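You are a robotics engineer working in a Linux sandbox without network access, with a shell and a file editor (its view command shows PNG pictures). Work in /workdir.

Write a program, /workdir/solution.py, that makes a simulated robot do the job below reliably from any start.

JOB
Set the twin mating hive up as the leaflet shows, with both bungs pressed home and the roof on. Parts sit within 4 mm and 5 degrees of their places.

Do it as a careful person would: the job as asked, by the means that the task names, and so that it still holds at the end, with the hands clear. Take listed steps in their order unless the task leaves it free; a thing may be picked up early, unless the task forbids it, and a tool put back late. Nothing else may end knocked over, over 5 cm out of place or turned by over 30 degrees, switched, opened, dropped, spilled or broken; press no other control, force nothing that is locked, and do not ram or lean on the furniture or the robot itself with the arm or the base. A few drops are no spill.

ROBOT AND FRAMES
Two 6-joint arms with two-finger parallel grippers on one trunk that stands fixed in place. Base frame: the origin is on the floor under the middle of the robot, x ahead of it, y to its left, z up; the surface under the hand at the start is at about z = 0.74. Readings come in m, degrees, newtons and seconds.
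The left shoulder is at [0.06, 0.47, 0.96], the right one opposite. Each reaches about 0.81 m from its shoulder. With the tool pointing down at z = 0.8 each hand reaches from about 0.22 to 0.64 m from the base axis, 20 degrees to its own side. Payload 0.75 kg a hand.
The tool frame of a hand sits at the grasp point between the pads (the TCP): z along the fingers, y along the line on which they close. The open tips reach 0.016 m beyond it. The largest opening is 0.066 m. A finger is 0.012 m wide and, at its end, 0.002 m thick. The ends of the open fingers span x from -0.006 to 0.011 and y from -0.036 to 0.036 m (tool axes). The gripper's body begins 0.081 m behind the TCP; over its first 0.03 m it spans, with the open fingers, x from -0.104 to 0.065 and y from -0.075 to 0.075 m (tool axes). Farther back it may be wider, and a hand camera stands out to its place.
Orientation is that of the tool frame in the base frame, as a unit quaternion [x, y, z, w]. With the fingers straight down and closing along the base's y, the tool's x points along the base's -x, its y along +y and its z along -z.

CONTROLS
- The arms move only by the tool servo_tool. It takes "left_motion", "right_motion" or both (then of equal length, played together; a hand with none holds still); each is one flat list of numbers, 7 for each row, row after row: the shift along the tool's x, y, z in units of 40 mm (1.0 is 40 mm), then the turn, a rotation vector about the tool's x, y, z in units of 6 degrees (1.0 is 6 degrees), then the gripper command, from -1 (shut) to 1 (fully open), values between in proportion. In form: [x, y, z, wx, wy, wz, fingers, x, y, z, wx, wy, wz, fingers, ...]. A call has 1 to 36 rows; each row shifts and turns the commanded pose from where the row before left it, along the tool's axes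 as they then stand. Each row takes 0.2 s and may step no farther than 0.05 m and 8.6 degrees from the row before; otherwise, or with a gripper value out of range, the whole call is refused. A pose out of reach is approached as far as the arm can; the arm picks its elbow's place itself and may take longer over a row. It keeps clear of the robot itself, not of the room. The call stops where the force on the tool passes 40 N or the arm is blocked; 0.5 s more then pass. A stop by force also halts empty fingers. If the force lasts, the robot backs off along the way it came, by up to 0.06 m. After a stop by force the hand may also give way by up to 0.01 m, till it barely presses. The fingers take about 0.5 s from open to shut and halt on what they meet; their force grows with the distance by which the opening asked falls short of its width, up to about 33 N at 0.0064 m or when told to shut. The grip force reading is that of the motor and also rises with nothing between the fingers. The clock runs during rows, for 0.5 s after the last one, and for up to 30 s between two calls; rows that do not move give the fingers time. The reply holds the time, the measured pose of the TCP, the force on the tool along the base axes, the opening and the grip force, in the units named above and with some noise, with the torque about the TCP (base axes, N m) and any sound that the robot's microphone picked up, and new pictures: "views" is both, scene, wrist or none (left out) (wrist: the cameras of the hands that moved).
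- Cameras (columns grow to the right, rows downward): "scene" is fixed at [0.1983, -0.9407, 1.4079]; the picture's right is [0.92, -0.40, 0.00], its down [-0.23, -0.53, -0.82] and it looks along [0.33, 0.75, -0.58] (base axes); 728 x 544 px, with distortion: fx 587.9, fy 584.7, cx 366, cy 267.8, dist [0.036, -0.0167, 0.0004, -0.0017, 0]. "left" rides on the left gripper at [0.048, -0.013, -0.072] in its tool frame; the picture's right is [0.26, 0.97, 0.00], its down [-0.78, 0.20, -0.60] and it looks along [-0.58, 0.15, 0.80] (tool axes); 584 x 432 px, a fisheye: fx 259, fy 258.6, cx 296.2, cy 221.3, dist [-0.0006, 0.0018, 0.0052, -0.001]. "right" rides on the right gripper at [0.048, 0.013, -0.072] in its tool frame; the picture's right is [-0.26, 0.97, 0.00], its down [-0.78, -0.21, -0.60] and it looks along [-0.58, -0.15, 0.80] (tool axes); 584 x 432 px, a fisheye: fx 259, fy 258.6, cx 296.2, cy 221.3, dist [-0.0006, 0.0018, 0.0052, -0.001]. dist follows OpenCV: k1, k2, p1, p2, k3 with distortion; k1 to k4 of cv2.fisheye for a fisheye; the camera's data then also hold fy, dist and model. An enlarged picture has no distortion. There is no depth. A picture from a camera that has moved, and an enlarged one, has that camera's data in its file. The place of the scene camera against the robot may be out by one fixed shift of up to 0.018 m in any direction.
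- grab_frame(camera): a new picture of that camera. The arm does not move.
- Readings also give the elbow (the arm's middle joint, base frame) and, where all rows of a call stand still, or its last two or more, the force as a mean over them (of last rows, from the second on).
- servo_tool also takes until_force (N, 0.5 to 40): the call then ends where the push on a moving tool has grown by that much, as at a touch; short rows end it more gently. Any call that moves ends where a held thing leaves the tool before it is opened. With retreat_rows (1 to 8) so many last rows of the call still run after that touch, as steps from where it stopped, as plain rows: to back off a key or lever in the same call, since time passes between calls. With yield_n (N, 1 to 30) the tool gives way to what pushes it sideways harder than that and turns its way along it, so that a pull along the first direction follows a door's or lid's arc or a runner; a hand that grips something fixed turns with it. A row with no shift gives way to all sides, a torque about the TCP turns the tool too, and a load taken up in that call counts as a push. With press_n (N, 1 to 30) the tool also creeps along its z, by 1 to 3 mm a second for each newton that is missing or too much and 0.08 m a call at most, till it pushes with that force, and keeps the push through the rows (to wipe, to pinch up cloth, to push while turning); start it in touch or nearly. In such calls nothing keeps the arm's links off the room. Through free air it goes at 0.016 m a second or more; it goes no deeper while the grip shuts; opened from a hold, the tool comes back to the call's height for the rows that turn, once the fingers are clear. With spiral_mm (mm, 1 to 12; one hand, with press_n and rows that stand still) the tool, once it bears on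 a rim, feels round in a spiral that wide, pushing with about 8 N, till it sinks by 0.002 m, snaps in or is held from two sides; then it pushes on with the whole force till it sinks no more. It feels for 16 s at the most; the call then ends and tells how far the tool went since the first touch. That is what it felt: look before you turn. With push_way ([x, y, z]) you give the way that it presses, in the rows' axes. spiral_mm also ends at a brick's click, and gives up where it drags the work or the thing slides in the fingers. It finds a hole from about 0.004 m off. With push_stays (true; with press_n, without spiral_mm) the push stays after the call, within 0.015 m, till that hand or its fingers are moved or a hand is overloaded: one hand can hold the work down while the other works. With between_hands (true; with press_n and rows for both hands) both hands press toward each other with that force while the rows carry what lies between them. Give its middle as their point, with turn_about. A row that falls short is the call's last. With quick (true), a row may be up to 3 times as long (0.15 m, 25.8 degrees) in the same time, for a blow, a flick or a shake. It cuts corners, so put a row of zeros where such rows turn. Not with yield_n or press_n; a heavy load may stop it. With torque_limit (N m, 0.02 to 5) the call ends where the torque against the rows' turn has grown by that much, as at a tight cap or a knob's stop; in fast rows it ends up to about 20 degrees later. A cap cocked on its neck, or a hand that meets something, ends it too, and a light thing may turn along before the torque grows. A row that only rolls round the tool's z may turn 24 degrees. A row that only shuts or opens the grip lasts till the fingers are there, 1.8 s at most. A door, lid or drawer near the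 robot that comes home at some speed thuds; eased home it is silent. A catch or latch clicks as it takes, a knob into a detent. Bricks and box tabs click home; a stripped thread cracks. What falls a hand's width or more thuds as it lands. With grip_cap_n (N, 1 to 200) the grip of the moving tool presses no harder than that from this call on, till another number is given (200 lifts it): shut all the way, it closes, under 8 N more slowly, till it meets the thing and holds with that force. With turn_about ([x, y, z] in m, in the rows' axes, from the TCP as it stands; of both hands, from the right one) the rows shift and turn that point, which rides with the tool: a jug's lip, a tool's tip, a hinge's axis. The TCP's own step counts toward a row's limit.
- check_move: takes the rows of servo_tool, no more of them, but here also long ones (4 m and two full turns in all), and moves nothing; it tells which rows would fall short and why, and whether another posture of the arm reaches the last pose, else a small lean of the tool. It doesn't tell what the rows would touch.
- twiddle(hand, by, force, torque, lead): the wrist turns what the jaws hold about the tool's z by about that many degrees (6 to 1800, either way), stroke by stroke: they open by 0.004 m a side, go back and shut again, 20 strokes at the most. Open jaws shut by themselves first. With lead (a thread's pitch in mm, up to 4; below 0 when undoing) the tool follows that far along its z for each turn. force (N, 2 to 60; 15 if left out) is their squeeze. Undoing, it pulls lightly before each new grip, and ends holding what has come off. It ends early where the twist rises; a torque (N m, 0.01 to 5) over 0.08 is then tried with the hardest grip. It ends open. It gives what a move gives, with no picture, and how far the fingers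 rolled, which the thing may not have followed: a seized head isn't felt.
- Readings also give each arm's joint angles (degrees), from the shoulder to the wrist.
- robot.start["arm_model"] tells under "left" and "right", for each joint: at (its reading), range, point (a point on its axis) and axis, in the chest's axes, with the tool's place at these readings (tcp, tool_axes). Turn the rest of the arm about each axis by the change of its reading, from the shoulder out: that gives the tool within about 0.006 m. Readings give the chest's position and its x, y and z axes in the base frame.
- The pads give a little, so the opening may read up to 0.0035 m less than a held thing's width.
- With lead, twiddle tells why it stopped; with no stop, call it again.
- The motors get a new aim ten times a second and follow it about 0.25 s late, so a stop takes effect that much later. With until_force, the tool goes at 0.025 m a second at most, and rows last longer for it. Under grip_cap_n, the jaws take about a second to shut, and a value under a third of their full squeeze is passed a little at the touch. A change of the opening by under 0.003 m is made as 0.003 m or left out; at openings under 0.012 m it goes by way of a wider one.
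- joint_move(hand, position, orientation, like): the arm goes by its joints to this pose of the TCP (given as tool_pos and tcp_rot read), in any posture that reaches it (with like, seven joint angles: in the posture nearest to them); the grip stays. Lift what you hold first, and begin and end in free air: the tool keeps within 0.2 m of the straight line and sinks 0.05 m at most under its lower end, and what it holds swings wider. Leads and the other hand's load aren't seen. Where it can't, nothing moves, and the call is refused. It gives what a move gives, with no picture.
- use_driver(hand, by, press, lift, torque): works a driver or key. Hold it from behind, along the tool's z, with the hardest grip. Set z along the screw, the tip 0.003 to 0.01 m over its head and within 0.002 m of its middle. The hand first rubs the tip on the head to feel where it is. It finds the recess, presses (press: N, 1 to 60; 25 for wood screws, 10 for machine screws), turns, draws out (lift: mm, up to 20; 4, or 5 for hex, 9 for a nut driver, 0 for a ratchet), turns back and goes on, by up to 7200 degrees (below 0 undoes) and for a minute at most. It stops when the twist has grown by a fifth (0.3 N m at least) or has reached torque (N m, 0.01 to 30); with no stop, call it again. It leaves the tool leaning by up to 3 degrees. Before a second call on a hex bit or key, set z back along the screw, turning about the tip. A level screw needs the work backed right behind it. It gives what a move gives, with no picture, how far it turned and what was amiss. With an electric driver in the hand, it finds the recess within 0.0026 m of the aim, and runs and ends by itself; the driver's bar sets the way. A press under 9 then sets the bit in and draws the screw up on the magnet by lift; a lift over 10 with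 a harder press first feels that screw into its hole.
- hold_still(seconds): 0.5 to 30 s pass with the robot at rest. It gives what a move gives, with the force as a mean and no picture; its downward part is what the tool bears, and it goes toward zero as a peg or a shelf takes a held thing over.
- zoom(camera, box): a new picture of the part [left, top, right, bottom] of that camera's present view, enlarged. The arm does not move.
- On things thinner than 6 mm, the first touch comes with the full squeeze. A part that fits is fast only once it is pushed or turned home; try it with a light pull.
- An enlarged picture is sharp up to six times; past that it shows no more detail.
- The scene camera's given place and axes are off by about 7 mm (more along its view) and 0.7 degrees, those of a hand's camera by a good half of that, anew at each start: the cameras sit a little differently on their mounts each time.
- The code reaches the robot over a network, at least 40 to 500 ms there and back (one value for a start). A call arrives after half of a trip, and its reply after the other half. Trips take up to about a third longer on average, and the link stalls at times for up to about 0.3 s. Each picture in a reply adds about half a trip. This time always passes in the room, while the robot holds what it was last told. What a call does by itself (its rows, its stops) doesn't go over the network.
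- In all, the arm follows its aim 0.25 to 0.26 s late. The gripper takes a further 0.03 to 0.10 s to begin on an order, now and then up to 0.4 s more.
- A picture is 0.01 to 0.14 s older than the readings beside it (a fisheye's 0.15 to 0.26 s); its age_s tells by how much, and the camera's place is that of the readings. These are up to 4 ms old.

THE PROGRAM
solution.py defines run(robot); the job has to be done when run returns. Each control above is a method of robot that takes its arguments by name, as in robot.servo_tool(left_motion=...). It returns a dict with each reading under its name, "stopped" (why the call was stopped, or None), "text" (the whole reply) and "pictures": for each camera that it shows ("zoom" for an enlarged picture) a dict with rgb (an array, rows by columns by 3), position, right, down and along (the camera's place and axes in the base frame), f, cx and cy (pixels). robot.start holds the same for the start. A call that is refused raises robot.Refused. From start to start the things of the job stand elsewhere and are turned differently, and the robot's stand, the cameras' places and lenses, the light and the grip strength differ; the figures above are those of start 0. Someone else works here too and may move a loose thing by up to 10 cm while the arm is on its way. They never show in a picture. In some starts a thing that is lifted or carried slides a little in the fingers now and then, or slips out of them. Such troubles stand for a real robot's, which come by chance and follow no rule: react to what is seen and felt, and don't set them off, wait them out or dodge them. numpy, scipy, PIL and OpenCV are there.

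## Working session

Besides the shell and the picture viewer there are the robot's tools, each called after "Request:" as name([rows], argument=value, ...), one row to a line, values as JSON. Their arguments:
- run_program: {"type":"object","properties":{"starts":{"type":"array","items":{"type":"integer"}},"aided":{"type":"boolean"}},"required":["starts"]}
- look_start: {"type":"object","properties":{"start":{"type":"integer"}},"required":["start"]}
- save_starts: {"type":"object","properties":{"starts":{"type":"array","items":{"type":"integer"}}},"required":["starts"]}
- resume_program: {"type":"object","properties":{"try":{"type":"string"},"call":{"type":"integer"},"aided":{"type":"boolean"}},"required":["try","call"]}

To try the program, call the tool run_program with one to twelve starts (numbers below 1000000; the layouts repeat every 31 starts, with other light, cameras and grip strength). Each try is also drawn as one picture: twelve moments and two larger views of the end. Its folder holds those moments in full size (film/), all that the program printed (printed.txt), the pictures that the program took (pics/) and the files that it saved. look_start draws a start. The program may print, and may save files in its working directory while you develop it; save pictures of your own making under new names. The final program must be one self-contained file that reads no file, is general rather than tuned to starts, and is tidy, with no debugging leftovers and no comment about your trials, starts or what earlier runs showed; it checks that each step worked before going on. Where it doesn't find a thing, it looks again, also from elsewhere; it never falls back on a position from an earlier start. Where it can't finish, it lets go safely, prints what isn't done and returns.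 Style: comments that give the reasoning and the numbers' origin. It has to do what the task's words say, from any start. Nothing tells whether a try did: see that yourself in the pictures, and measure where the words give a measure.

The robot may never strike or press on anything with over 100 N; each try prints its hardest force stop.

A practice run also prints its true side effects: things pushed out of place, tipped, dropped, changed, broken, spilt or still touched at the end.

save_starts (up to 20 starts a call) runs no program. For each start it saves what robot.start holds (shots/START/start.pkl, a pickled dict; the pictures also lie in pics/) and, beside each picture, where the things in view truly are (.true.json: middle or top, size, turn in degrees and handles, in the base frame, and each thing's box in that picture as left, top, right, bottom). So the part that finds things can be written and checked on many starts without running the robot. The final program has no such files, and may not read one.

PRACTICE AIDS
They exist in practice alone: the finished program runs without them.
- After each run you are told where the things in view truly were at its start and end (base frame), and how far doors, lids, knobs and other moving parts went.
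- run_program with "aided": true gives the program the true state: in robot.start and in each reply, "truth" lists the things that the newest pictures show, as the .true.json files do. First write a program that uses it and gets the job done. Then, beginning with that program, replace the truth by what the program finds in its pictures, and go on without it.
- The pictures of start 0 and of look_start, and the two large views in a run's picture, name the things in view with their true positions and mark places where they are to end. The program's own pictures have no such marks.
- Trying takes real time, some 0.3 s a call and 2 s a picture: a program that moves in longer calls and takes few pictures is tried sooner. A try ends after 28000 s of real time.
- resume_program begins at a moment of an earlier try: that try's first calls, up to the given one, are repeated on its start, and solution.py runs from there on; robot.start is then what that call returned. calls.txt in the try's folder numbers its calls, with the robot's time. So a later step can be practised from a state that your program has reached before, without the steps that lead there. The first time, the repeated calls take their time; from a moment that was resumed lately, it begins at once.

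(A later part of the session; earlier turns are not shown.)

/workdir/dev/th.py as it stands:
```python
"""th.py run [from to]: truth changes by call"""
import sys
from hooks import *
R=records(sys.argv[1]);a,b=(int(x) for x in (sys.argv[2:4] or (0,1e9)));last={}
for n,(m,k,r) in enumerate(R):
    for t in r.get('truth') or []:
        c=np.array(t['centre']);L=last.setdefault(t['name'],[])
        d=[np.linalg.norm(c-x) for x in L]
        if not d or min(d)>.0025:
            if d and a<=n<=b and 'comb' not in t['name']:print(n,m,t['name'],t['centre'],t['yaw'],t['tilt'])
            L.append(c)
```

```bash
cd /workdir && cat dev/hooks.py dev/run_full.py dev/hl dev/lg dev/ov.py
```

```text
"""dev: recording robot and replay"""
import pickle,time,numpy as np,cv2,os
class Recorder:
    def __init__(s,robot):
        s._r=robot;s.Refused=robot.Refused;s.start=robot.start;s.n=0;s.f=open('calls.pkl','wb');s.last=robot.start;s.truth=robot.start.get('truth')
        s._dump(('start',{},robot.start))
    def _dump(s,rec):
        m,k,r=rec;r=dict(r)
        if r.get('pictures'):r['pictures']={c:{**p,'rgb':cv2.imencode('.png',p['rgb'],[cv2.IMWRITE_PNG_COMPRESSION,1])[1]} for c,p in r['pictures'].items()}
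        pickle.dump((m,k,r),s.f);s.f.flush()
    def __getattr__(s,m):
        def call(**k):
            r=getattr(s._r,m)(**k);s.n+=1;s._dump((m,k,r));s.last=r
            for key in r:
                if not(key in("stopped","text","t","truth","pictures") or key.startswith(("stops so","stopped in")) or key.startswith(('left','right','chest')) or 'times;' in key) or 'out of reach' in key:log(f'  NOTE #{s.n} {key}: {r[key]}')
            if r.get('stopped'):log(f'  STOP #{s.n}',r['stopped'])
            if r.get('truth'):s.truth=r['truth']
            return r
        return call
def records(run):
    f=open(f'/workdir/runs/{run}/calls.pkl','rb');out=[]
    while True:
        try:out.append(pickle.load(f))
        except (EOFError,pickle.UnpicklingError):return out
def decode(r):
    r=dict(r)
    if r.get('pictures'):r['pictures']={c:{**p,'rgb':cv2.imdecode(p['rgb'],1)} for c,p in r['pictures'].items()}
    return r
class End(BaseException):pass
class Replay:
    class Refused(Exception):pass
    def __init__(s,run,stop=None):
        s.recs=records(run);s.start=s.last=decode(s.recs[0][2]);s.n=0;s.stop=stop;s.truth=s.start.get('truth')
    def __getattr__(s,m):
        def call(**k):
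            if s.n+1>=len(s.recs) or s.n==s.stop:raise End('end')
            name,kk,r=s.recs[s.n+1]
            if name!=m or kk.get('camera')!=k.get('camera'):raise End(f'diverged at {s.n+1}: {name} vs {m}')
            s.n+=1;s.last=decode(r)
            if r.get('truth'):s.truth=r['truth']
            return s.last
        return call

# ---- logging
import sol
LOG=[None];T0=time.time()
def log(*a):
    if LOG[0] is None:LOG[0]=open('log.txt','w')
    print(*a,file=LOG[0],flush=True)
def f1(v,n=1):return '('+' '.join(f'%.{n}f'%x for x in np.ravel(v))+')'
def show(M):
    r=sol.Rotation.from_matrix(M[:3,:3]).as_euler('ZYX',degrees=True);return f1(M[:3,3]*1000)+f1(r)
def wrap_method(cls,name,after):
    f=getattr(cls,name)
    def g(self,*a,**k):
        r=f(self,*a,**k);after(self,r,*a,**k);return r
    setattr(cls,name,g)
def truth_error(w,name):
    """believed minus true centre (mm) and yaw"""
    NM={'hive':'twin mating hive','divider':'divider','frame':'mini frame','feeder':'mini feeder','cover':'inner cover','roof':'mating hive roof','slide':'queen guard slide','bung':'cork bung'}
    k=sol.kind_of(name);T=[t for t in getattr(w.robot,'truth',None) or [] if t['name']==NM.get(k)]
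    if not T:return ''
    M=w.pose(name);c=sol.apply(M,w.shapes[k].centre);t=min(T,key=lambda t:np.linalg.norm(c-t['centre']))
    y=np.degrees(sol.yaw_of(M))-t['yaw'];y=(y+180)%360-180 if k in('hive','slide') else (y+90)%180-90
    return 'err'+f1((c-t['centre'])*1000,0)+('' if k=='bung' else ' yaw%.0f'%y)+' tilt%.0f/%d'%(np.degrees(np.arccos(min(1,M[2,2]))),t['tilt'])
def install():
    def found(s,r,kind,*a,**k):log(f'   find #{s.world.robot.n} {s.picture.camera} f{s.picture.f:.0f} {kind}:',*['[s%.2f f%.2f m%.2f n%d %s]'%(m.support,m.filled,m.merit,m.count,f1(m.found[:2,3]*1000,0)) for m in r[:3]])
    wrap_method(sol.Search,'find',found)
    def entered(s,r,name,*a):log(f' enter {name}',show(s.pose(name)),truth_error(s,name))
    wrap_method(sol.Looker,'enter',entered)
    def matched(s,r,pic,name,extra=0):s.__dict__.setdefault('_m',[]).append(r);s._m=s._m[-3:]
    wrap_method(sol.World,'match',matched)
    f=sol.Looker.track
    def track(s,pic,name):
        s._m=[];cam=pic.camera+' camera';A=s.relative(name,cam)[0];r=f(s,pic,name)
        if s._m[0].count>=25:
            d=sol.difference(A,s.relative(name,cam)[0])
            log(f'   track #{s.robot.n} {pic.camera} {name} {r}',*['s%.2f/%.2f n%d'%(m.support,m.score,m.count) for m in s._m],'d',f1(d[:3]*1000),f1(np.degrees(d[3:])))
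        return r
    sol.Looker.track=track

# ---- step logging and checkpoints
def trace_call(cls,name,before=None,after=None):
    f=getattr(cls,name)
    def g(s,*a,**k):
        if before:log(before(s,*a,**k))
        r=f(s,*a,**k)
        if after:log(after(s,r,*a,**k))
        return r
    setattr(cls,name,g)
def seat_off(w,name):
    k=sol.kind_of(name)
    if k not in sol.SEATS or 'hive' not in w.things or name not in w.things:return ''
    seats=[sol.Seat('hive',S@L) for S in sol.SEATS[k] for L in sol.likenesses(k)[:2]] if k!='bung' else [sol.Seat(n,sol.shift(z=.004)) for n in w.seated if 'cover' in n]
    if not seats:return ''
    o,b=min(((w.off_seat(name,S),S.base) for S in seats),key=lambda o:np.linalg.norm(o[0][0][:2])+.05*np.linalg.norm(o[0][1]))
    sd=np.sqrt(np.diag(w.doubt(name,b)))
    return 'off'+f1(o[0]*1000)+f1(np.degrees(o[1]))+' sd'+f1(sd[:3]*1000)+f1(np.degrees(sd[3:]))
def true_off(w,name):
    NM={'divider':'divider','frame':'mini frame','feeder':'mini feeder','cover':'inner cover','roof':'mating hive roof','slide':'queen guard slide','bung':'cork bung'}
    k=sol.kind_of(name);tr=getattr(w.robot,'truth',None) or [];hv=[t for t in tr if t['name']=='twin mating hive'];T=[t for t in tr if t['name']==NM[k]]
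    if not hv or not T:return ''
    hv=hv[0];Rz=sol.turn(2,np.radians(hv['yaw']));o=np.array(hv['centre'])+Rz@[0,.010,0];o[2]=.74
    d,t=min((((np.array(t['centre'])-o)@Rz-sol.apply(S,w.shapes[k].centre),t) for t in T for S in sol.SEATS[k]),key=lambda e:np.linalg.norm(e[0]))
    return f1(d*1000,0)+'t%d'%t['tilt']
def checkpoint(w,tag):
    r=w.robot;w.robot=None;keep={k:w.__dict__.pop(k) for k in('shapes','robot_shapes','grips','_m','_pic') if k in w.__dict__}
    sh={n:x.shape for n,x in w.nodes.items()};ids={id(v):('s',k) for k,v in keep['shapes'].items()}|{id(v):('r',k) for k,v in keep['robot_shapes'].items()}
    for x in w.nodes.values():x.shape=ids.get(id(x.shape))
    os.makedirs('cp',exist_ok=True);pickle.dump(w,open(f'cp/{r.n+r.base}.pkl','wb'))
    for n,x in w.nodes.items():x.shape=sh[n]
    w.robot=r;w.__dict__.update(keep);log(f'CHECKPOINT {r.n+r.base} {tag}')
def restore(path,robot):
    import __main__
    if not hasattr(__main__,'Refused'):__main__.Refused=Replay.Refused
    w=pickle.load(open(path,'rb'));w.robot=robot;w.shapes=sol.make_shapes();w.robot_shapes=sol.make_robot_shapes()
    w.grips={k:sol.Grips(k,w.shapes[k],w.robot_shapes) for k in sol.PINCHES}
    for x in w.nodes.values():
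        if x.shape:x.shape=(w.shapes if x.shape[0]=='s' else w.robot_shapes)[x.shape[1]]
    return w
Recorder.base=0;Replay.base=0
def install2():
    M=sol.Mover;H=sol.Handler;F=sol.Fitter
    def tl(s,h):
        a=s.arms[h];return 'q'+f1(np.degrees(a.angles),0)+' F'+f1(a.force,0)+' w%.1f'%(a.opening*1000)
    def ms(s,h,tool,point=sol.PINCH):
        o,a=s.miss(h,tool,point);return 'miss'+f1(o*1000)+' %.1f'%np.degrees(a)
    trace_call(M,'travel',after=lambda s,r,h,tool,*a,**k:f'  travel #{s.robot.n} {h} '+ms(s,h,tool)+' '+tl(s,h))
    trace_call(M,'glide',after=lambda s,r,h,tool,pace=0,point=sol.PINCH,*a,**k:f'    glide #{s.robot.n} '+ms(s,h,tool,point)+' F'+f1(s.arms[h].force,0))
    trace_call(H,'reach_for',before=lambda s,h,n,g,wd:f'REACH #{s.robot.n} {h} {n} pinch'+f1(sol.apply(g,sol.PINCH)*1000,0)+' w%.0f'%(wd*1000)+' tilt%.0f'%np.degrees(np.arccos(-(s.pose(n)@g)[2,2]))+' '+truth_error(s,n))
    trace_call(H,'grip',after=lambda s,r,h,n,g:f' GRIP #{s.robot.n} {n} '+tl(s,h))
    trace_call(H,'let_go',before=lambda s,h,*a,**k:f' LETGO #{s.robot.n} '+tl(s,h))
    trace_call(F,'watch',after=lambda s,r,h,n,*a,**k:f'  watch #{s.robot.n} {n} '+seat_off(s,n)[:40]+' TRUE '+true_off(s,n))
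    trace_call(M,'press',before=lambda s,h,*a,**k:s.__dict__.__setitem__('_p',s.pose(h)) or f'    press{a} sway{"sway" in k}',after=lambda s,r,h,*a,**k:f'      #{s.robot.n} moved'+f1((s.pose(h)-s._p)[:3,3]*1000)+' F'+f1(s.arms[h].force,0)+(' '+seat_off(s,s.arms[h].load)[:40] if s.arms[h].load else ''))
    trace_call(F,'check_seat',after=lambda s,r,n,*a:f' CHECK #{s.robot.n} {n} '+seat_off(s,n)+' TRUE '+true_off(s,n))
    trace_call(F,'check_seat',before=lambda s,n,*a:f'  (before check '+seat_off(s,n)[:40])
    trace_call(F,'vote',after=lambda s,r,p,n,seat:f'   vote #{s.robot.n} {p.camera} {n} {r} '+' '.join('s%.2f/%.2f n%d'%(m.support,m.score,m.count) for m in s._m))
    trace_call(F,'audit',after=lambda s,r,k:f'AUDIT #{s.robot.n} {k} {s.unchecked}')
    trace_call(M,'nudge',before=lambda s,h,o:f'   nudge {h} '+f1(o*1000,0))
    trace_call(sol.Seeker,'close_up',after=lambda s,r,n:f'CLOSEUP #{s.robot.n} {n} {r}')
    trace_call(F,'set_in',before=lambda s,h,n,seat:f'SET {h} {n} '+f1(seat.local[:3,3]*1000,0)+' t=%.0f'%s.robot.last.get('t',0))
    trace_call(H,'put_down',before=lambda s,h,*a:f'PUTDOWN {h} {s.arms[h].load}')
    trace_call(H,'draw_out',before=lambda s,n:f'DRAWOUT {n}')
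    trace_call(H,'touch_down',before=lambda s,h,n,t:f' TOUCH {h} {n} tilt%.0f'%np.degrees(np.arccos(-(s.pose(n)@t)[2,2]))+f1(sol.apply(t,sol.FINGERTIP)*1000))
    trace_call(sol.Looker,'lose',before=lambda s,n:f' LOSE #{s.robot.n} {n} '+truth_error(s,n))
    trace_call(sol.Seeker,'seek',before=lambda s,w,*a:f'SEEK {w}')
    trace_call(sol.Siter,'plan_site',after=lambda s,r:f'SITE {len(r[0])} from '+show(r[0][0])+' to '+show(r[0][-1])+f' {r[1]}')
    trace_call(sol.Siter,'haul',before=lambda s,h,p:f'HAUL {h} {len(p)}',after=lambda s,r,h,p:' hauled '+show(s.pose('hive'))+truth_error(s,'hive'))
    trace_call(sol.Builder,'refit',after=lambda s,r,h:f' REFIT {r}')
    trace_call(H,'put_down_blind',before=lambda s,h:f'BLIND {h}')
    f=sol.Builder.step
    def step(s):
        checkpoint(s,'step  real %.0f cpu %.0f'%(time.time()-T0,time.process_time()))
        try:return f(s)
        except (sol.Trouble,s.robot.Refused) as e:log(f'TROUBLE #{s.robot.n} {e}');raise
        except Exception:
            import traceback;log('CRASH',traceback.format_exc());raise
    sol.Builder.step=step
    trace_call(H,'pass_on',before=lambda s,h,*a:f'PASS from {h}')
    trace_call(sol.Looker,'weigh_front',after=lambda s,r,p:f'   front {s.front_odds:.0f} '+truth_error(s,'hive'))
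VIEWF=[None]
def install3():
    def dump(s,pic):
        if VIEWF[0] is None:VIEWF[0]=open('views.pkl','wb')
        pickle.dump(dict(n=s.robot.n,cam=pic.camera,V=s.pose(pic.camera+' camera'),things={n:s.pose(n) for n in s.things},hands={h:(s.pose(h),a.opening) for h,a in s.arms.items()}),VIEWF[0]);VIEWF[0].flush()
    def shot(s,r,*a,**k):s._pic=r
    wrap_method(sol.World,'shoot',shot)
    wrap_method(sol.Looker,'look',lambda s,r,*a,**k:dump(s,s.__dict__.pop('_pic')))
    wrap_method(sol.Fitter,'vote',lambda s,r,*a,**k:dump(s,s.__dict__.pop('_pic')));wrap_method(sol.Fitter,'audit',lambda s,r,*a,**k:dump(s,s.__dict__.pop('_pic')))
    wrap_method(sol.Looker,'discover',lambda s,r,*a,**k:s.__dict__.pop('_pic',None))
def views(run):
    f=open(f'/workdir/runs/{run}/views.pkl','rb');R=records(run);out={}
    while True:
        try:v=pickle.load(f)
        except (EOFError,pickle.UnpicklingError):return out
        v['rec']=R[v['n']][2];out[v['n']]=v
import os;os.environ['OMP_NUM_THREADS']='1'
import sys;sys.path.insert(0,'/workdir/dev')
from sol import *
from hooks import *
import sol,resource
def run(robot):
    install();install2();install3();sol.run(Recorder(robot));log('END real %.0f cpu %.0f MEM'%(time.time()-T0,time.process_time()),resource.getrusage(0).ru_maxrss/1e3)
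#!/usr/bin/env python
"""hl RUN [from-call]: one-line story"""
import sys,re
out=[];n0=int(sys.argv[2]) if len(sys.argv)>2 else 0;n=0
for l in open(f'/workdir/runs/{sys.argv[1]}/log.txt'):
    w=l.split();m=re.search(r'#(\d+)',l)
    if m:n=int(m[1])
    if not w or n<n0:continue
    sh=lambda s:s.replace('right','R').replace('left','L').replace('the ','')
    if w[0]=='REACH':out.append(f"{w[1]}{w[2][0].upper()}:{''.join(w[3:[i for i,x in enumerate(w) if x.startswith('pinch')][0]])}")
    elif w[0]=='SET':out.append('set')
    elif w[0]=='CHECK':out.append('OK.')
    elif w[0] in('PASS','PUTDOWN','DRAWOUT','SEEK','BLIND','HAUL','TOUCH'):out.append(w[0].lower())
    elif w[0]=='REFIT':out.append('refit'+w[1][0])
    elif w[0]=='press(2,)' and 'swayTrue' in l:out.append('~')
    elif w[0]=='TROUBLE':out.append('['+sh(' '.join(w[1:]))[:75].replace('stopped: stopped in row','row').replace(' hand)',')')+']')
    elif w[0]=='NOTE' and 'heard' in l:out.append('<'+' '.join(w[3:])+'>')
    elif w[0] in('CRASH','END'):out.append(l.strip())
print(sys.argv[1],' '.join(out))
#!/bin/bash
# lg RUN [extra filter]
grep -v "^   track\|^   find\|^ enter\|glide\|^   front\|stops so far${2:+\\|$2}" /workdir/runs/$1/log.txt | cut -c1-${W:-170}
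"""overlay: ov.py run n [n...]  -> v/a.png"""
import sys;sys.path.insert(0,'/workdir/dev')
from vt import *
from hooks import *
def overlay(v,size=584,lines=True):
    d=decode(v['rec'])['pictures']['zoom'];pic=Picture(d,v['cam']);k=size/d['rgb'].shape[0]
    im=cv2.resize(np.clip(d['rgb']*1.2,0,255).astype(np.uint8),None,fx=k,fy=k,interpolation=cv2.INTER_AREA if k<1 else cv2.INTER_CUBIC)
    bodies=[(SH[kind_of(n)],M) for n,M in v['things'].items()]+[b for T,w in v['hands'].values() for b in fingers(T,w)]
    for sh,M in bodies if lines else []:
        P=apply(inverse(v['V'])@M,sh.points);P=P[P[:,2]>.02];u=pic.project(P);ok=pic.inside(u);P,u=P[ok],u[ok]
        if not len(P):continue
        dd=np.max([trace(bodies,v['V'],pic.rays(u+e))[0] for e in([.02,.01],[-.02,-.01],[.01,-.02],[-.01,.02])],0)
        u=np.rint((u[dd>P[:,2]-.0004]+.5)*k-.5).astype(int);im[u[:,1],u[:,0]]=(0,255,255)
    cv2.putText(im,f"{v['n']} {v['cam']}",(4,14),0,.5,(255,255,255),1);return im
def sheet(ims,path='/workdir/v/a.png',width=1500):
    rows=[[]]
    for im in ims:
        if sum(i.shape[1] for i in rows[-1])+im.shape[1]>width:rows.append([])
        rows[-1].append(im)
    rows=[np.hstack(r) for r in rows if r];W=max(r.shape[1] for r in rows)
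    cv2.imwrite(path,np.vstack([np.pad(r,((0,0),(0,W-r.shape[1]),(0,0))) for r in rows])[...,::-1])
if __name__=='__main__':
    V=views(sys.argv[1]);size=int(os.environ.get('S',480))
    sheet([overlay(V[min(V,key=lambda n:abs(n-int(a.rstrip('r'))))],size,not a.endswith('r')) for a in sys.argv[2:]])
```

```bash
cd /workdir && grep -n "#42[7-9]\|#43[0-4]" runs/026_start3/log.txt | cut -c1-200; cd dev && OMP_NUM_THREADS=1 python ov.py 026_start3 428 429 429r 434 434r; python th.py 026_start3 | grep -i "divider" | cut -c1-200 | head -20
```

```text
864:  travel #427 left miss(4.6 -2.4 7.6) 0.6 q(69 -20 108 -1 62 -1) F(1 0 -2) w27.7
865:   track #428 scene hive True s0.90/2.09 n450 d (-0.1 0.1 0.0) (0.0 -0.0 0.0)
866:   track #428 scene divider False s0.31/-0.54 n195 s0.37/-0.25 n152 s0.54/0.50 n144 d (0.0 0.0 0.0) (0.0 0.0 0.0)
867:   track #428 scene feeder 2 True s0.91/1.54 n450 d (0.2 -0.1 -0.2) (-0.1 -0.1 -0.0)
868:   track #428 scene feeder 1 True s0.88/1.53 n401 d (-0.3 0.6 0.2) (0.3 0.3 0.1)
869:   track #428 scene frame 4 True s0.94/1.54 n322 d (-0.1 -0.7 -0.0) (-0.5 0.2 0.1)
870:   track #428 scene frame 3 True s0.94/2.12 n235 d (0.0 -1.3 0.0) (-0.8 -0.0 0.0)
871:   track #428 scene frame 2 True s0.95/2.22 n256 d (0.1 -1.9 0.1) (-1.2 -0.1 0.0)
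872:   track #428 scene frame 1 True s0.91/1.87 n264 d (1.7 -0.3 -0.8) (-0.0 -0.1 0.1)
873:AUDIT #428 ('divider', 'feeder', 'frame') ['divider', 'frame 1']
876:   track #429 scene hive True s0.87/1.88 n450 d (-0.0 -0.0 0.0) (0.0 -0.0 -0.0)
877:   vote #429 scene divider -1 s0.36/-0.25 n209 s0.57/0.63 n203 s0.55/-0.09 n249
878:   track #430 scene hive True s0.90/2.10 n450 d (0.0 0.0 0.0) (0.0 -0.0 -0.0)
879:  travel #432 left miss(0.7 5.4 10.0) 0.2 q(-41 39 50 -16 71 -136) F(-3 3 -1) w27.7
880:CLOSEUP #433 divider left
881:   track #434 left hive True s0.90/1.58 n450 d (0.2 0.1 0.0) (-0.0 0.0 0.0)
882:   vote #434 left divider -1 s0.20/-1.35 n146 s0.64/0.86 n135 s0.39/-0.39 n67
883:   track #434 scene divider True s0.76/0.76 n173 s0.52/0.08 n129 d (0.2 -9.9 0.3) (-5.2 0.2 -0.0)
884:   track #434 left divider False s0.31/-0.45 n110 s0.51/0.38 n102 s0.00/-inf n0 d (0.0 0.0 0.0) (0.0 0.0 0.0)
885:TROUBLE #434 the divider does not sit right
117 servo_tool divider [0.402, 0.402, 0.838] 0.0 0
119 servo_tool divider [0.457, 0.058, 0.93] 105.0 1
121 servo_tool divider [0.456, 0.059, 0.916] 105.0 0
122 servo_tool divider [0.454, 0.06, 0.913] 105.0 0
127 servo_tool divider [0.458, 0.059, 0.907] 105.0 0
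128 servo_tool divider [0.454, 0.06, 0.905] 104.0 1
130 servo_tool divider [0.454, 0.062, 0.894] 105.0 3
131 servo_tool divider [0.455, 0.061, 0.886] 105.0 2
134 servo_tool divider [0.455, 0.06, 0.859] 105.0 1
135 servo_tool divider [0.455, 0.06, 0.829] 105.0 1
136 servo_tool divider [0.455, 0.06, 0.808] 105.0 1
137 servo_tool divider [0.455, 0.06, 0.802] 105.0 0
415 servo_tool divider [0.456, 0.057, 0.802] 105.0 0
512 servo_tool divider [0.443, 0.071, 0.802] 103.0 0
525 servo_tool divider [0.441, 0.075, 0.802] 103.0 0
```

View /workdir/v/a.png

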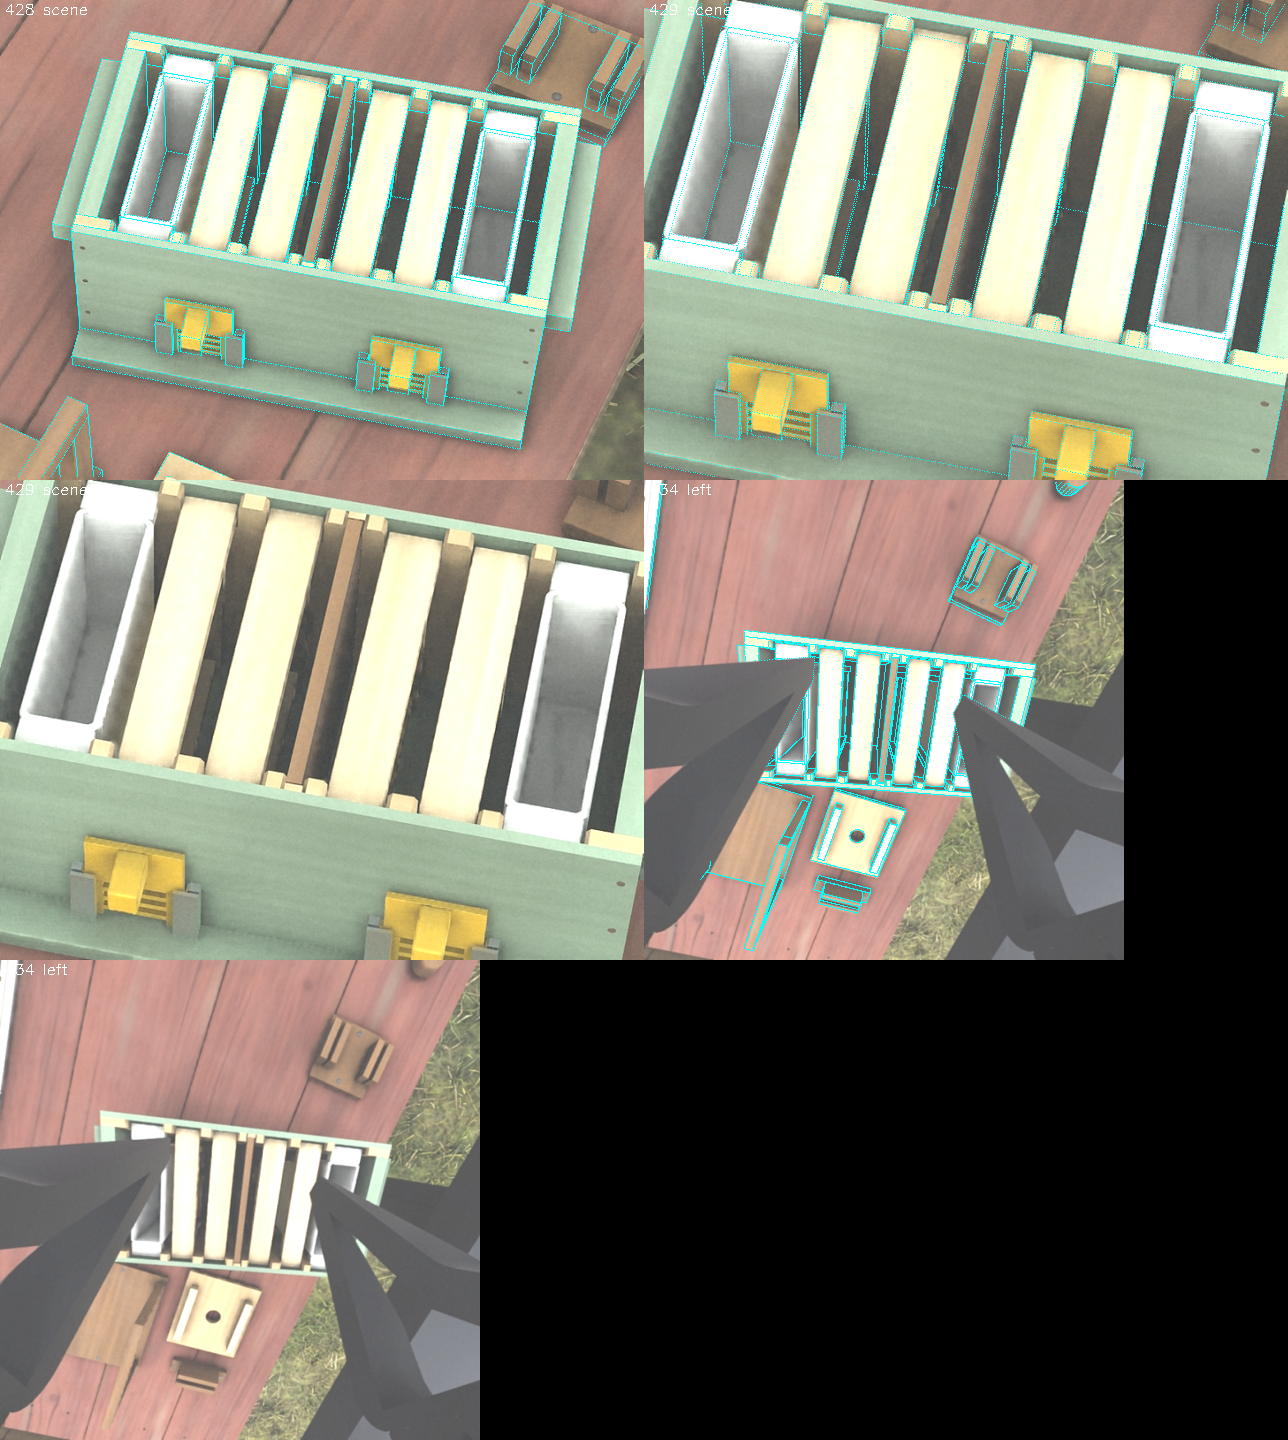

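```bash
cd /workdir && cat src/20_shapes.py | cut -c1-200; sed -n 1,110p src/70_motion.py
```

```text
# ---------------------------------------------------------------------------------------------
# The things' shapes, as unions of convex pieces.  All sizes are in mm; they were measured by
# fitting the pieces' edges to enlarged pictures taken from several sides.
# ---------------------------------------------------------------------------------------------

TABLE_Z = 0.74
# The bench's edges shift against the robot by some centimetres; it surely covers this much.
SURE_BENCH = np.array([[0.26, -0.6], [0.92, 0.52]])
BENCH, GREEN, WOOD, BROWN, CORK, WAX, WHITE, YELLOW, SLATE, METAL, DARK, OTHER, BLUE = range(13)


def block(x0, x1, y0, y1, z0, z1, paint, bevel=(0, 0)):
    """A box; bevel takes so much off its top at x0 and at x1, and twice as much off its sides."""
    side = [(x0, z0), (x1, z0), (x0, z1 - 2 * bevel[0]), (x0 + bevel[0], z1),
            (x1, z1 - 2 * bevel[1]), (x1 - bevel[1], z1)]
    return prism(side, y0, y1, paint)


def prism(outline, y0, y1, paint):
    """A convex outline in x and z, drawn out along y."""
    return [(np.array([(x, y, z) for x, z in outline for y in (y0, y1)], float), paint)]


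def drum(rings, paint, sides=24):
    """A round piece from its (radius, height) rings."""
    angles = np.arange(sides) * 2 * np.pi / sides
    return [(np.array([(r * np.cos(a), r * np.sin(a), z) for r, z in rings for a in angles]), paint)]


def mirrored(pieces, axes):
    """The pieces together with their mirror images along the named axes."""
    for axis in axes:
        flip = np.where(np.arange(3) == "xyz".index(axis), -1, 1)
        pieces = pieces + [(corners * flip, paint) for corners, paint in pieces]
    return pieces


def shifted(pieces, x=0, y=0, z=0):
    return [(corners + [x, y, z], paint) for corners, paint in pieces]


class Shape:
    """Convex pieces, prepared for ray casting, for edge matching and for distance queries."""

    def __init__(self, pieces, solid=None, edges=None):
        planes, owner, paints, spans = [], [], [], []
        for index, (corners, paint) in enumerate(pieces):
            hull = ConvexHull(corners)
            faces = hull.equations[np.unique(hull.equations.round(4) + 0.0, axis=0, return_index=True)[1]]
            corners = corners[hull.vertices]
            on = abs(corners @ faces[:, :3].T + faces[:, 3]) < 1e-3
            # Two corners that share two faces span an edge.
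            spans += [sorted((tuple(corners[i]), tuple(corners[j])))
                      for i, j in zip(*np.nonzero(np.triu(on.astype(int) @ on.T >= 2, 1)))]
            planes.append(faces)
            owner += [index] * len(faces)
            paints += [paint] * len(faces)
        planes = np.vstack(planes)
        self.normals, self.offsets = planes[:, :3], -planes[:, 3] * MM
        self.owner, self.paints = np.array(owner), np.array(paints)
        self.starts = np.flatnonzero(np.diff(self.owner, prepend=-1))

        # Every edge gets a point each millimetre; those buried between pieces can never be seen.
        points, tangents = [np.zeros((0, 3))], [np.zeros((0, 3))]
        for a, b in np.array(spans if edges is None else edges):
            count = max(1, round(np.linalg.norm(b - a)))
            points.append(a + np.outer((np.arange(count) + 0.5) / count, b - a))
            tangents.append(np.tile(unit(b - a), (count, 1)))
        points, tangents = np.vstack(points), np.vstack(tangents)
        across = unit(np.cross(tangents, [0.48, 0.6, 0.64]))
        ring = [np.cos(a) * across + np.sin(a) * np.cross(tangents, across) for a in np.arange(8) * np.pi / 4]
        exposed = ~np.all([self.contains((points + 0.2 * d) * MM) for d in ring], axis=0)
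        keep = np.sort(np.unique(points[exposed].round(1), axis=0, return_index=True)[1])
        self.points, self.tangents = points[exposed][keep] * MM, tangents[exposed][keep]
        # Golden-ratio ranks: the points below any rank lie evenly along every edge.
        self.ranks = np.arange(len(keep)) * 0.6180339887 % 1

        # Probes, some 20 mm apart along the edges, stand for the thing where it may bump into others.
        probes = [np.linspace(a, b, 2 + int(np.linalg.norm(b - a) / 20)) for a, b in np.array(spans)]
        self.probes = np.unique(np.vstack(probes).round(1), axis=0) * MM

        # Samples lie inside the pieces, the more in one the larger it is.
        rng, sizes = np.random.default_rng(0), np.array([ConvexHull(corners).area for corners, _ in pieces])
        self.samples = np.array([rng.dirichlet(np.full(len(pieces[i][0]), 2 / len(pieces[i][0]))) @ pieces[i][0] * MM
                                 for i in rng.choice(len(pieces), 80, p=sizes / sizes.sum())])

        self.pieces = pieces
        every = np.vstack([corners for corners, _ in pieces]) * MM
        hull = ConvexHull(every)
        self.hull = every[hull.vertices]
        # The ways in which it may lie: one for each facet of its hull, likelier the larger the facet.
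        a, b, c = np.swapaxes(every[hull.simplices], 0, 1)
        self.rest_odds = np.linalg.norm(np.cross(b - a, c - a), axis=1) / (2 * hull.area)
        level = unit(b - a)
        self.rests = np.stack([level, np.cross(level, hull.equations[:, :3]), -hull.equations[:, :3]], 1)
        self.low, self.high = every.min(0), every.max(0)
        self.centre, self.radius = (self.low + self.high) / 2, np.linalg.norm(self.high - self.low) / 2
        self.corners = np.array(list(itertools.product(*zip(self.low, self.high))))
        solid = [corners * MM for corners, _ in solid or pieces]
        self.box_middles = np.array([(c.max(0) + c.min(0)) / 2 for c in solid], np.float32)
        self.box_halves = np.array([(c.max(0) - c.min(0)) / 2 for c in solid], np.float32)

    def contains(self, points):
        outside = points @ self.normals.T - self.offsets
        return (np.maximum.reduceat(outside, self.starts, axis=1) < 0).any(1)

    def cast(self, origin, rays):
        """Inverse distance (0 for a miss) and face of the first hit of rays from one origin.

        The inverse distance to a plane is linear in the ray, so one product gives them all: a
        ray is inside a piece behind its last front plane and before its first back plane.
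        """
        room = self.offsets - self.normals @ origin
        room[abs(room) < 1e-9] = 1e-9
        front = room < 0
        seen = np.add.reduceat(front, self.starts)[self.owner] > 0
        slopes = (self.normals / room[:, None]).astype(np.float32)
        rays = rays.astype(np.float32).T
        faces, backs = np.flatnonzero(front), np.flatnonzero(~front & seen)
        if not len(faces):
            return np.zeros(rays.shape[1]), np.zeros(rays.shape[1], int)
        first = np.flatnonzero(np.diff(self.owner[faces], prepend=-1))
        back_first = np.flatnonzero(np.diff(self.owner[backs], prepend=-1))
        entries, exits = slopes[faces] @ rays, slopes[backs] @ rays
        best, face = np.zeros(rays.shape[1], np.float32), np.zeros(rays.shape[1], int)
        for a, b, c, d in zip(first, [*first[1:], len(faces)], back_first, [*back_first[1:], len(backs)]):
            enter = entries[a:b].min(0)
            hit = np.flatnonzero((enter > best) & (enter > exits[c:d].max(0)))
            best[hit], face[hit] = enter[hit], faces[a + entries[a:b, hit].argmin(0)]
        return best, face

    def distance(self, points):
        """Distance of points from the thing's solid boxes; negative inside."""
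        best = np.full(len(points), np.inf, np.float32)
        points = np.ascontiguousarray(points.T, np.float32)
        for middle, half in zip(self.box_middles, self.box_halves):
            beyond = abs(points - middle[:, None]) - half[:, None]
            outside = np.sqrt((np.maximum(beyond, 0) ** 2).sum(0))
            np.minimum(best, outside + np.minimum(beyond.max(0), 0), out=best)
        return best


# The hive's frame: x along its length, the front with the entrances towards -y, z = 0 below.
FRAME_SLOTS, FEEDER_SLOTS = (-59, -24, 24, 59), (-95.5, 95.5)
ENTRANCES, COVER_PLACES = (-60, 60), (-62.5, 62.5)
FLOOR, LEDGE, RIM = 10, 102, 115
# Things that come on a stand are looked for together with it.
GROUPS = {"full rack": [("rack", (0, 0, 0))] + [("frame", (0, y, 14)) for y in (-72, -24, 24, 72)],
          "standing divider": [("divider stand", (0, 0, 0)), ("divider", (0, 0, 8))]}


def make_shapes():
    runner = block(21, 26, -76, -72, FLOOR, 42, METAL) + block(16, 26, -78.5, -76, FLOOR, 42, METAL)
    liner = (block(3.5, 134, 60, 67, FLOOR, LEDGE, WOOD) + block(111.5, 134, 60, 67, LEDGE, RIM, WOOD, (2, 0))
             + sum((block(a, b, 60, 67, LEDGE, RIM, WOOD, (2, 2))
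                    for a, b in ((3.5, 12), (36, 47), (71, 79.5))), []))
    floor = block(-134, 134, -92, 72, 0, FLOOR, GREEN)
    ends = mirrored(block(122, 134, -60, 60, FLOOR, RIM, GREEN) + block(134, 149, -60, 60, 86, 100, GREEN), "x")
    hive = Shape(
        floor + ends + mirrored(liner, "xy") + mirrored(shifted(mirrored(runner, "x"), ENTRANCES[1]), "x")
        + mirrored(block(-134, 134, 67, 72, FLOOR, RIM, GREEN) + block(-3.5, 3.5, 64, 67, FLOOR, RIM, WOOD), "y"),
        floor + ends + mirrored(block(-134, 134, 60, 72, FLOOR, RIM, GREEN), "y")
        + mirrored(shifted(mirrored(block(16, 26, -78.5, -72, FLOOR, 42, METAL), "x"), ENTRANCES[1]), "x"))

    top_bar = block(-66, 66, -11, 11, 83, 90, WOOD)
    frame = Shape(top_bar + block(-46, 46, -7, 7, 0, 6, WOOD) + block(-46, 46, -0.8, 0.8, 6, 83, WAX)
                  + mirrored(block(46, 52, -9, 9, 0, 83, WOOD), "x"))

    lugs = mirrored(block(52, 66, -15, 15, 73, 80, WHITE), "x")
    feeder = Shape(lugs + block(-52, 52, -16, 16, 0, 2.5, WHITE) + mirrored(block(-52, 52, 13.5, 16, 2.5, 80, WHITE), "y")
                   + mirrored(block(49.5, 52, -13.5, 13.5, 2.5, 80, WHITE), "x"),
                   lugs + block(-52, 52, -16, 16, 0, 80, WHITE))

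    # The slide's back lies in y = 0; its tab stands out towards -y.
    tab = block(-6, 6, -23.3, -3, 37, 55, YELLOW)
    slide = Shape(tab + block(-20, 20, -3, 0, 26, 55, YELLOW)
                  + mirrored(prism([(13, 0), (18, 0), (20, 2), (20, 26), (13, 26)], -3, 0, YELLOW), "x")
                  + sum((block(-13, 13, -3, 0, z, z + 3.1, YELLOW) for z in (4.3, 11.55, 18.8)), []),
                  tab + block(-20, 20, -3, 0, 0, 55, YELLOW))

    board = block(-61.2, 61.2, -70.5, 70.5, 4.5, 10, WOOD) + mirrored(
        block(40, 52, -50, 50, 10, 23.5, WOOD) + block(48.5, 56.5, -58, 58, 0, 4.5, WOOD), "x")
    shapes = {
        "hive": hive, "frame": frame, "feeder": feeder, "slide": slide,
        "divider": Shape(block(-63.5, 63.5, -3, 3, 0, 104, BROWN)),
        "cover": Shape(board + drum([(12.5, 9.9), (12.5, 10.05)], BROWN), board),
        "bung": Shape(drum([(11.5, 0), (12, 6)], CORK) + drum([(17.5, 6), (17.5, 19)], CORK)),
        "roof": Shape(block(-145, 145, -83, 83, 0, 46, GREEN) + block(-145, 145, -83, 83, 46, 47, SLATE)
                      + block(-60, 60, -10, 10, 47, 69, WOOD)),
        "rack": Shape(block(-69, 69, -98, 98, 0, 8, BROWN) + mirrored(block(56, 68, 74, 90, 8, 84, BROWN), "xy")
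                      + mirrored(block(56, 68, -90, 90, 84, 97, BROWN), "x")),
        "divider stand": Shape(block(-50, 50, -12, 12, 0, 8, BROWN) + mirrored(block(-35, 35, 3.5, 11.5, 8, 28.5, BROWN), "y")),
        "slide stand": Shape(block(-41, 41, -39, 39, 0, 8, BROWN) + mirrored(
            block(19, 28, -22, 22, 8, 28.5, BROWN) + block(32.5, 41, -22, 22, 8, 28.5, BROWN), "x")),
        "leaflet": Shape(prism([(0, 2), (150, 266), (153, 264), (4, 2)], -203, 203, WHITE) + block(0, 195, -203, 203, 0, 2, WHITE),
                         sum((block(15 * i, 195, -203, 203, 0, 26.6 * (i + 1), WHITE) for i in range(10)), [])),
        "flask": Shape(drum([(38, 0), (38, 190), (32, 204)], BLUE) + drum([(33, 204), (33, 258)], DARK)),
    }
    for whole, parts in GROUPS.items():
        shapes[whole] = Shape(sum((shifted(shapes[kind].pieces, *place) for kind, place in parts), []))
    return shapes


# ---------------------------------------------------------------------------------------------
# Moving.  The joints stick: each one follows only once its command has crossed a band of friction.
# The program keeps count of where in that band each command stands and crosses it when a joint
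# has to turn round; what is left it takes out by the readings.
# ---------------------------------------------------------------------------------------------

SAG = np.radians([0, 2.1, 1, 2, 0.4, 0])                        # reading less command in the band's middle, per metre of lever
SMALLEST_STEP = np.radians([0.03, 0.06, 0.08, 0.3, 0.3, 0.3])     # the wrist's joints move in jerks of this size
FAST, SLOW, CREEP = 0.03, 0.012, 0.004                          # metres in one row of 0.2 s
DRAWN_IN = np.radians([0, -20, 110, 0, 70, 0])
STIFFNESS = np.array([43, 265, 227, 10, 37, 10])                # N m per radian, from pushing with the fingertips
STAND_OFF = 0.015       # a long move ends up to a centimetre off its aim, so it ends this far from all things


def take_up(slack, before, after):
    """Where the commands stand in their bands after the joints have moved."""
    # Half of each band, a little under its measure; the shoulder's grows with its load.
    band = np.radians([0.1, 0.28 + 0.92 * wrist_reach(after), 0.22, 0.1, 0.12, 0.1])
    return np.clip(slack + 2 * band * (after - before) / SMALLEST_STEP, -band, band)


class Trouble(Exception):
    """A step did not go as planned."""


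class Mover(Looker):
    def __init__(self, robot):
        super().__init__(robot)
        for arm in self.arms.values():
            arm.slack, arm.fingers, arm.load = np.zeros(6), 1.0, None
            self.anchor(arm.hand)
            arm.resting = self.resting_posture(arm.hand)

    # ---- room for the hands ----

    def hand_probes(self, opening):
        return hand_probes(self.robot_shapes, opening)

    def load_probes(self, name, held):
        points = apply(held, self.nodes[name].shape.probes)
        return np.c_[points, np.zeros(len(points))]

    def around(self, *without):
        """The things that no hand holds."""
        return [name for name in self.things if name not in (*without, *(arm.load for arm in self.arms.values()))]

    def solids(self, names):
        return [(self.nodes[name].shape, self.pose(name)) for name in names] + [(self.robot_shapes["mount"], np.eye(4))]

    def hand_bodies(self, tool, opening):
        parts = self.robot_shapes
        return ([(parts[side], tool @ shift(y=side * opening / 2)) for side in (-1, 1)]
                + [(parts["palm"], tool), (parts["camera"], tool)])

    def arm_bodies(self, hand):
        arm = self.arms[hand]
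        found = self.hand_bodies(self.pose(hand), arm.opening) + [(self.robot_shapes["forearm"], links(arm.angles, hand)[3])]
        return found + ([(self.nodes[arm.load].shape, self.pose(arm.load))] if arm.load else [])

    # ---- single calls ----

    def command_for(self, hand, angles):
        """The commanded angles at which the joints read these ones, in free air."""
        return angles + self.arms[hand].slack - SAG * levers(angles, hand)

    def anchor(self, hand):
        """The robot does not tell its command, and a sum of rows drifts; in free air the readings give it."""
        self.arms[hand].command = forward(self.command_for(hand, self.arms[hand].angles), hand)

    def send(self, hand, commands, fingers=None, **options):
        """Plays commanded poses; two still rows at the end let the arm come to rest before a picture."""
        arm = self.arms[hand]
        commands = np.concatenate([[arm.command], commands, [commands[-1]] * 2])
        steps = difference(commands[:-1], commands[1:]) / np.repeat([40 * MM, 6 * DEG], 3)
        fingers = np.broadcast_to(arm.fingers if fingers is None else fingers, len(steps))
        rows, arm.fingers = np.c_[steps, fingers], fingers[-1]
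        for first in range(0, len(rows), 36):
            part = rows[first:first + 36]
            reply = self.robot.servo_tool(**{f"{hand}_motion": part.ravel().tolist()}, **options)
            self.note(reply)
            arm.command = commands[first + len(part)]
            short = [key for key in reply if "out of reach" in key]
            if reply["stopped"] or short:
                self.anchor(hand)
                raise Trouble(f"the {hand} arm stopped: {reply['stopped'] or reply[short[0]]}")
        return reply

    def play(self, hand, path, pace, afresh=False):
        """Leads the readings along a path of joint angles, starting and ending softly.

        afresh: the command's lead over the readings, as left by pressing on something, is given up.
        """
        arm = self.arms[hand]
        path = np.vstack([arm.angles, path])
        tools = forward(path, hand)
        distances, angles = gap(tools[:-1], tools[1:])
        turning = np.maximum(angles, abs(np.diff(path, axis=0)).max(1)) / (5 * DEG * np.sqrt(pace / FAST))
        rows = np.r_[0, np.cumsum(np.maximum(distances / pace, turning) + 1e-9)]
        speeds = np.arange(1.0, np.ceil(rows[-1] + min(rows[-1], 2)) + 1)
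        speeds = np.minimum(np.minimum(speeds, speeds[::-1]), 3)
        done = np.cumsum(speeds) / speeds.sum()
        wanted = np.stack([np.interp(done * rows[-1], rows, joint) for joint in path.T], 1)
        lead = solve(arm.command, hand) - self.command_for(hand, arm.angles)
        commands, before = [], arm.angles
        for share, angles in zip(done, wanted):
            arm.slack = take_up(arm.slack, before, angles)
            commands.append(self.command_for(hand, angles) + (1 - afresh * share) * lead)
            before = angles
```

```bash
cd /workdir && sed -n 1,70p src/35_grips.py; cat src/40_belief.py | sed -n 1,93p; cat dev/ed.py
```

```text
# ---------------------------------------------------------------------------------------------
# The ways to hold each thing, and the places where the things belong.
# ---------------------------------------------------------------------------------------------

def hand_probes(parts, opening):
    """Points on the hand with their margins, which grow away from the fingertips: its turn is less sure than their place."""
    points = np.vstack([parts[side].probes + [0, side * opening / 2, 0] for side in (-1, 1)]
                       + [parts["palm"].probes, parts["camera"].probes])
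    return np.c_[points, 0.03 * np.linalg.norm(points - PINCH, axis=1)]


def row_of(xs, ys, zs):
    return list(itertools.product(xs, ys, zs))


def both_signs(*values):
    return sorted({sign * value for value in values for sign in (-1, 1)})


X_AXIS, Y_AXIS, Z_AXIS = np.eye(3)
# For each kind: pinch points, closing axis and width (mm), and whether the hold is fit for setting
# the thing in its place.  The other holds serve to pick it up and hand it over.
PINCHES = {
    "divider": [(row_of(both_signs(0, 18, 36), [0], [96]), Y_AXIS, 6, True),
                (row_of(both_signs(52), [0], [45, 75]) + row_of(both_signs(0, 36), [0], [10]), Y_AXIS, 6, False)],
    "feeder": [(row_of(both_signs(0, 15, 30, 40), [0], [76]), Y_AXIS, 32, True),
               (row_of(both_signs(42), [0], [20, 45]), Y_AXIS, 32, False),
               (row_of(both_signs(60), both_signs(8), [76.5]), Z_AXIS, 7, False)],
    "frame": [(row_of(both_signs(0, 14, 28, 38), [0], [86.5]), Y_AXIS, 22, True),
              (row_of(both_signs(49), [0], [20, 55]), Y_AXIS, 18, False),
              (row_of(both_signs(59), both_signs(5), [86.5]) + row_of([0], both_signs(7.5), [86.5]), Z_AXIS, 7, False)],
    "slide": [([(0, -14, 47)], X_AXIS, 12, True),
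              (row_of([0], [-1.5], [14, 30, 46]), X_AXIS, 40, False),
              (row_of(both_signs(15), [-1.5], [31, 46]), Y_AXIS, 3, False),
              ([(0, -16, 46)], Z_AXIS, 18, False)],
    "cover": [(row_of(both_signs(46), both_signs(0, 20, 38), [17.5]), X_AXIS, 12, True)],
    "bung": [([(0, 0, 13.5)], X_AXIS, 35, True)],
    "roof": [(row_of(both_signs(0, 15), [0], [57]), Y_AXIS, 20, True)],
    "hive": [(row_of(both_signs(20, 55, 90), both_signs(66), [92]), Y_AXIS, 12, True),
             (row_of(both_signs(128), both_signs(0, 35), [105]), X_AXIS, 12, True)],
}


# The hand as balls: centre, radius, and whether the ball goes along with a finger.
HAND_BALLS = np.array([(x * MM, side * y * MM, z * MM, radius * MM, on_finger) for x, y, z, radius, on_finger in (
    (4, 6, 8, 8, 1), (1, 12, -12, 14, 1), (0, 24, -48, 25, 1), (0, 45, -92, 38, 0), (-70, 0, -110, 38, 0),
    (52, 0, -83, 32, 0), (0, 0, -150, 45, 0)) for side in ((-1, 1) if y else (1,))])


class Grips:
    """All holds of one kind of thing, as tool poses in the thing's frame."""

    def __init__(self, kind, shape, parts):
        tools, widths, fit = [], [], []
        for pinches, axis, width, for_setting in PINCHES[kind]:
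            down = -Z_AXIS if axis[2] == 0 else X_AXIS
            frames = [np.array([np.cross(y, down), y, down]).T @ turn(1, np.arange(0, 360, 7.5) * DEG) for y in (axis, -axis)]
            found = (pose(np.vstack(frames), np.array(pinches)[:, None] * MM) @ pose(p=-PINCH)).reshape(-1, 4, 4)
            # The open hand must get there without touching the thing itself.
            probes = hand_probes(parts, (width + 5) * MM)
            found = found[np.minimum(*(clearances(found @ shift(z=-back), probes, [(shape, np.eye(4))])[1]
                                       for back in (0, 0.02))) > 0]
            if kind == "bung":
                found = (likenesses(kind)[:, None] @ found[found[:, 0, 1] > 0]).reshape(-1, 4, 4)
            tools += list(found)
            widths += [width * MM] * len(found)
            fit += [for_setting] * len(found)
        self.tools, self.widths, self.fit = np.array(tools), np.array(widths), np.array(fit)


# ---------------------------------------------------------------------------------------------
# What is believed about the world: one Kalman filter over the cameras, the hands and the things.
# Every picture tells only where a thing lies as seen from a camera; the filter shares that out.
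# ---------------------------------------------------------------------------------------------

def spread(shift_mm, turn_deg):
    """A covariance from standard deviations, each one number or one for each axis."""
    return np.diag(np.r_[np.ones(3) * shift_mm * MM, np.ones(3) * turn_deg * DEG] ** 2)


class Node:
    """A pose relative to a parent node or to the base, or else a plain list of constants."""

    def __init__(self, parent, local, index, shape):
        self.parent, self.local, self.index, self.shape = parent, local, index, shape

    def correct(self, step):
        self.local = self.local @ motion(step) if self.local.ndim == 2 else self.local + step


class Belief:
    def __init__(self):
        self.nodes, self.cov, self.imagined = {}, np.zeros((0, 0)), {}

    def add(self, name, parent, local, cov, shape=None):
        """Sets a node anew, forgetting all that tied it to the others."""
        if name in self.nodes:
            index = self.nodes[name].index
        else:
            index, self.cov = slice(len(self.cov), len(self.cov) + len(cov)), np.pad(self.cov, (0, len(cov)))
        self.nodes[name] = Node(parent, local, index, shape)
        self.cov[index], self.cov[:, index] = 0, 0
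        self.cov[index, index] = cov

    def pose(self, name):
        if name is None:
            return np.eye(4)
        node = self.nodes[name]
        return self.imagined[name] if name in self.imagined else self.pose(node.parent) @ node.local

    @contextlib.contextmanager
    def imagining(self, poses):
        """For planning: some nodes lie elsewhere for a while."""
        before, self.imagined = self.imagined, self.imagined | poses
        try:
            yield
        finally:
            self.imagined = before

    def slope(self, name):
        """How the filter's errors move a node, as a small motion in the base frame."""
        if name is None:
            return np.zeros((6, len(self.cov)))
        node = self.nodes[name]
        J = self.slope(node.parent)
        J[:, node.index] = adjoint(self.pose(name))
        return J

    def relative(self, name, frame):
        """A node's pose in another's frame, and how the filter's errors move it in its own axes."""
        M = self.pose(name)
        return inverse(self.pose(frame)) @ M, adjoint(inverse(M)) @ (self.slope(name) - self.slope(frame))

    def doubt(self, name, frame):
        H = self.relative(name, frame)[1]
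        return H @ self.cov @ H.T

    def update(self, H, surprise, noise):
        gain = np.linalg.solve(H @ self.cov @ H.T + noise, H @ self.cov).T
        rest = np.eye(len(self.cov)) - gain @ H
        self.cov = rest @ self.cov @ rest.T + gain @ noise @ gain.T
        step = gain @ surprise
        for node in self.nodes.values():
            node.correct(step[node.index])

    def loosen(self, name, cov):
        index = self.nodes[name].index
        self.cov[index, index] += cov

    def attach(self, name, parent):
        """Hands a node over to another parent without moving it."""
        node = self.nodes[name]
        node.local, H = self.relative(name, parent)
        node.parent = parent
        self.carry(name, H)

    def carry(self, name, H):
        """The node's error becomes H times the filter's errors."""
        change = np.eye(len(self.cov))
        change[self.nodes[name].index] = H
        self.cov = change @ self.cov @ change.T
def sub(f,a,b):
    f='/workdir/src/'+f if '/' not in f else f
    s=open(f).read();assert s.count(a)==1,(f,s.count(a),a);open(f,'w').write(s.replace(a,b))
def between(f,a,b,new):
    f='/workdir/src/'+f if '/' not in f else f
    s=open(f).read();i=s.index(a);j=s.index(b,i+1) if b else len(s);open(f,'w').write(s[:i]+new+s[j:])
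```

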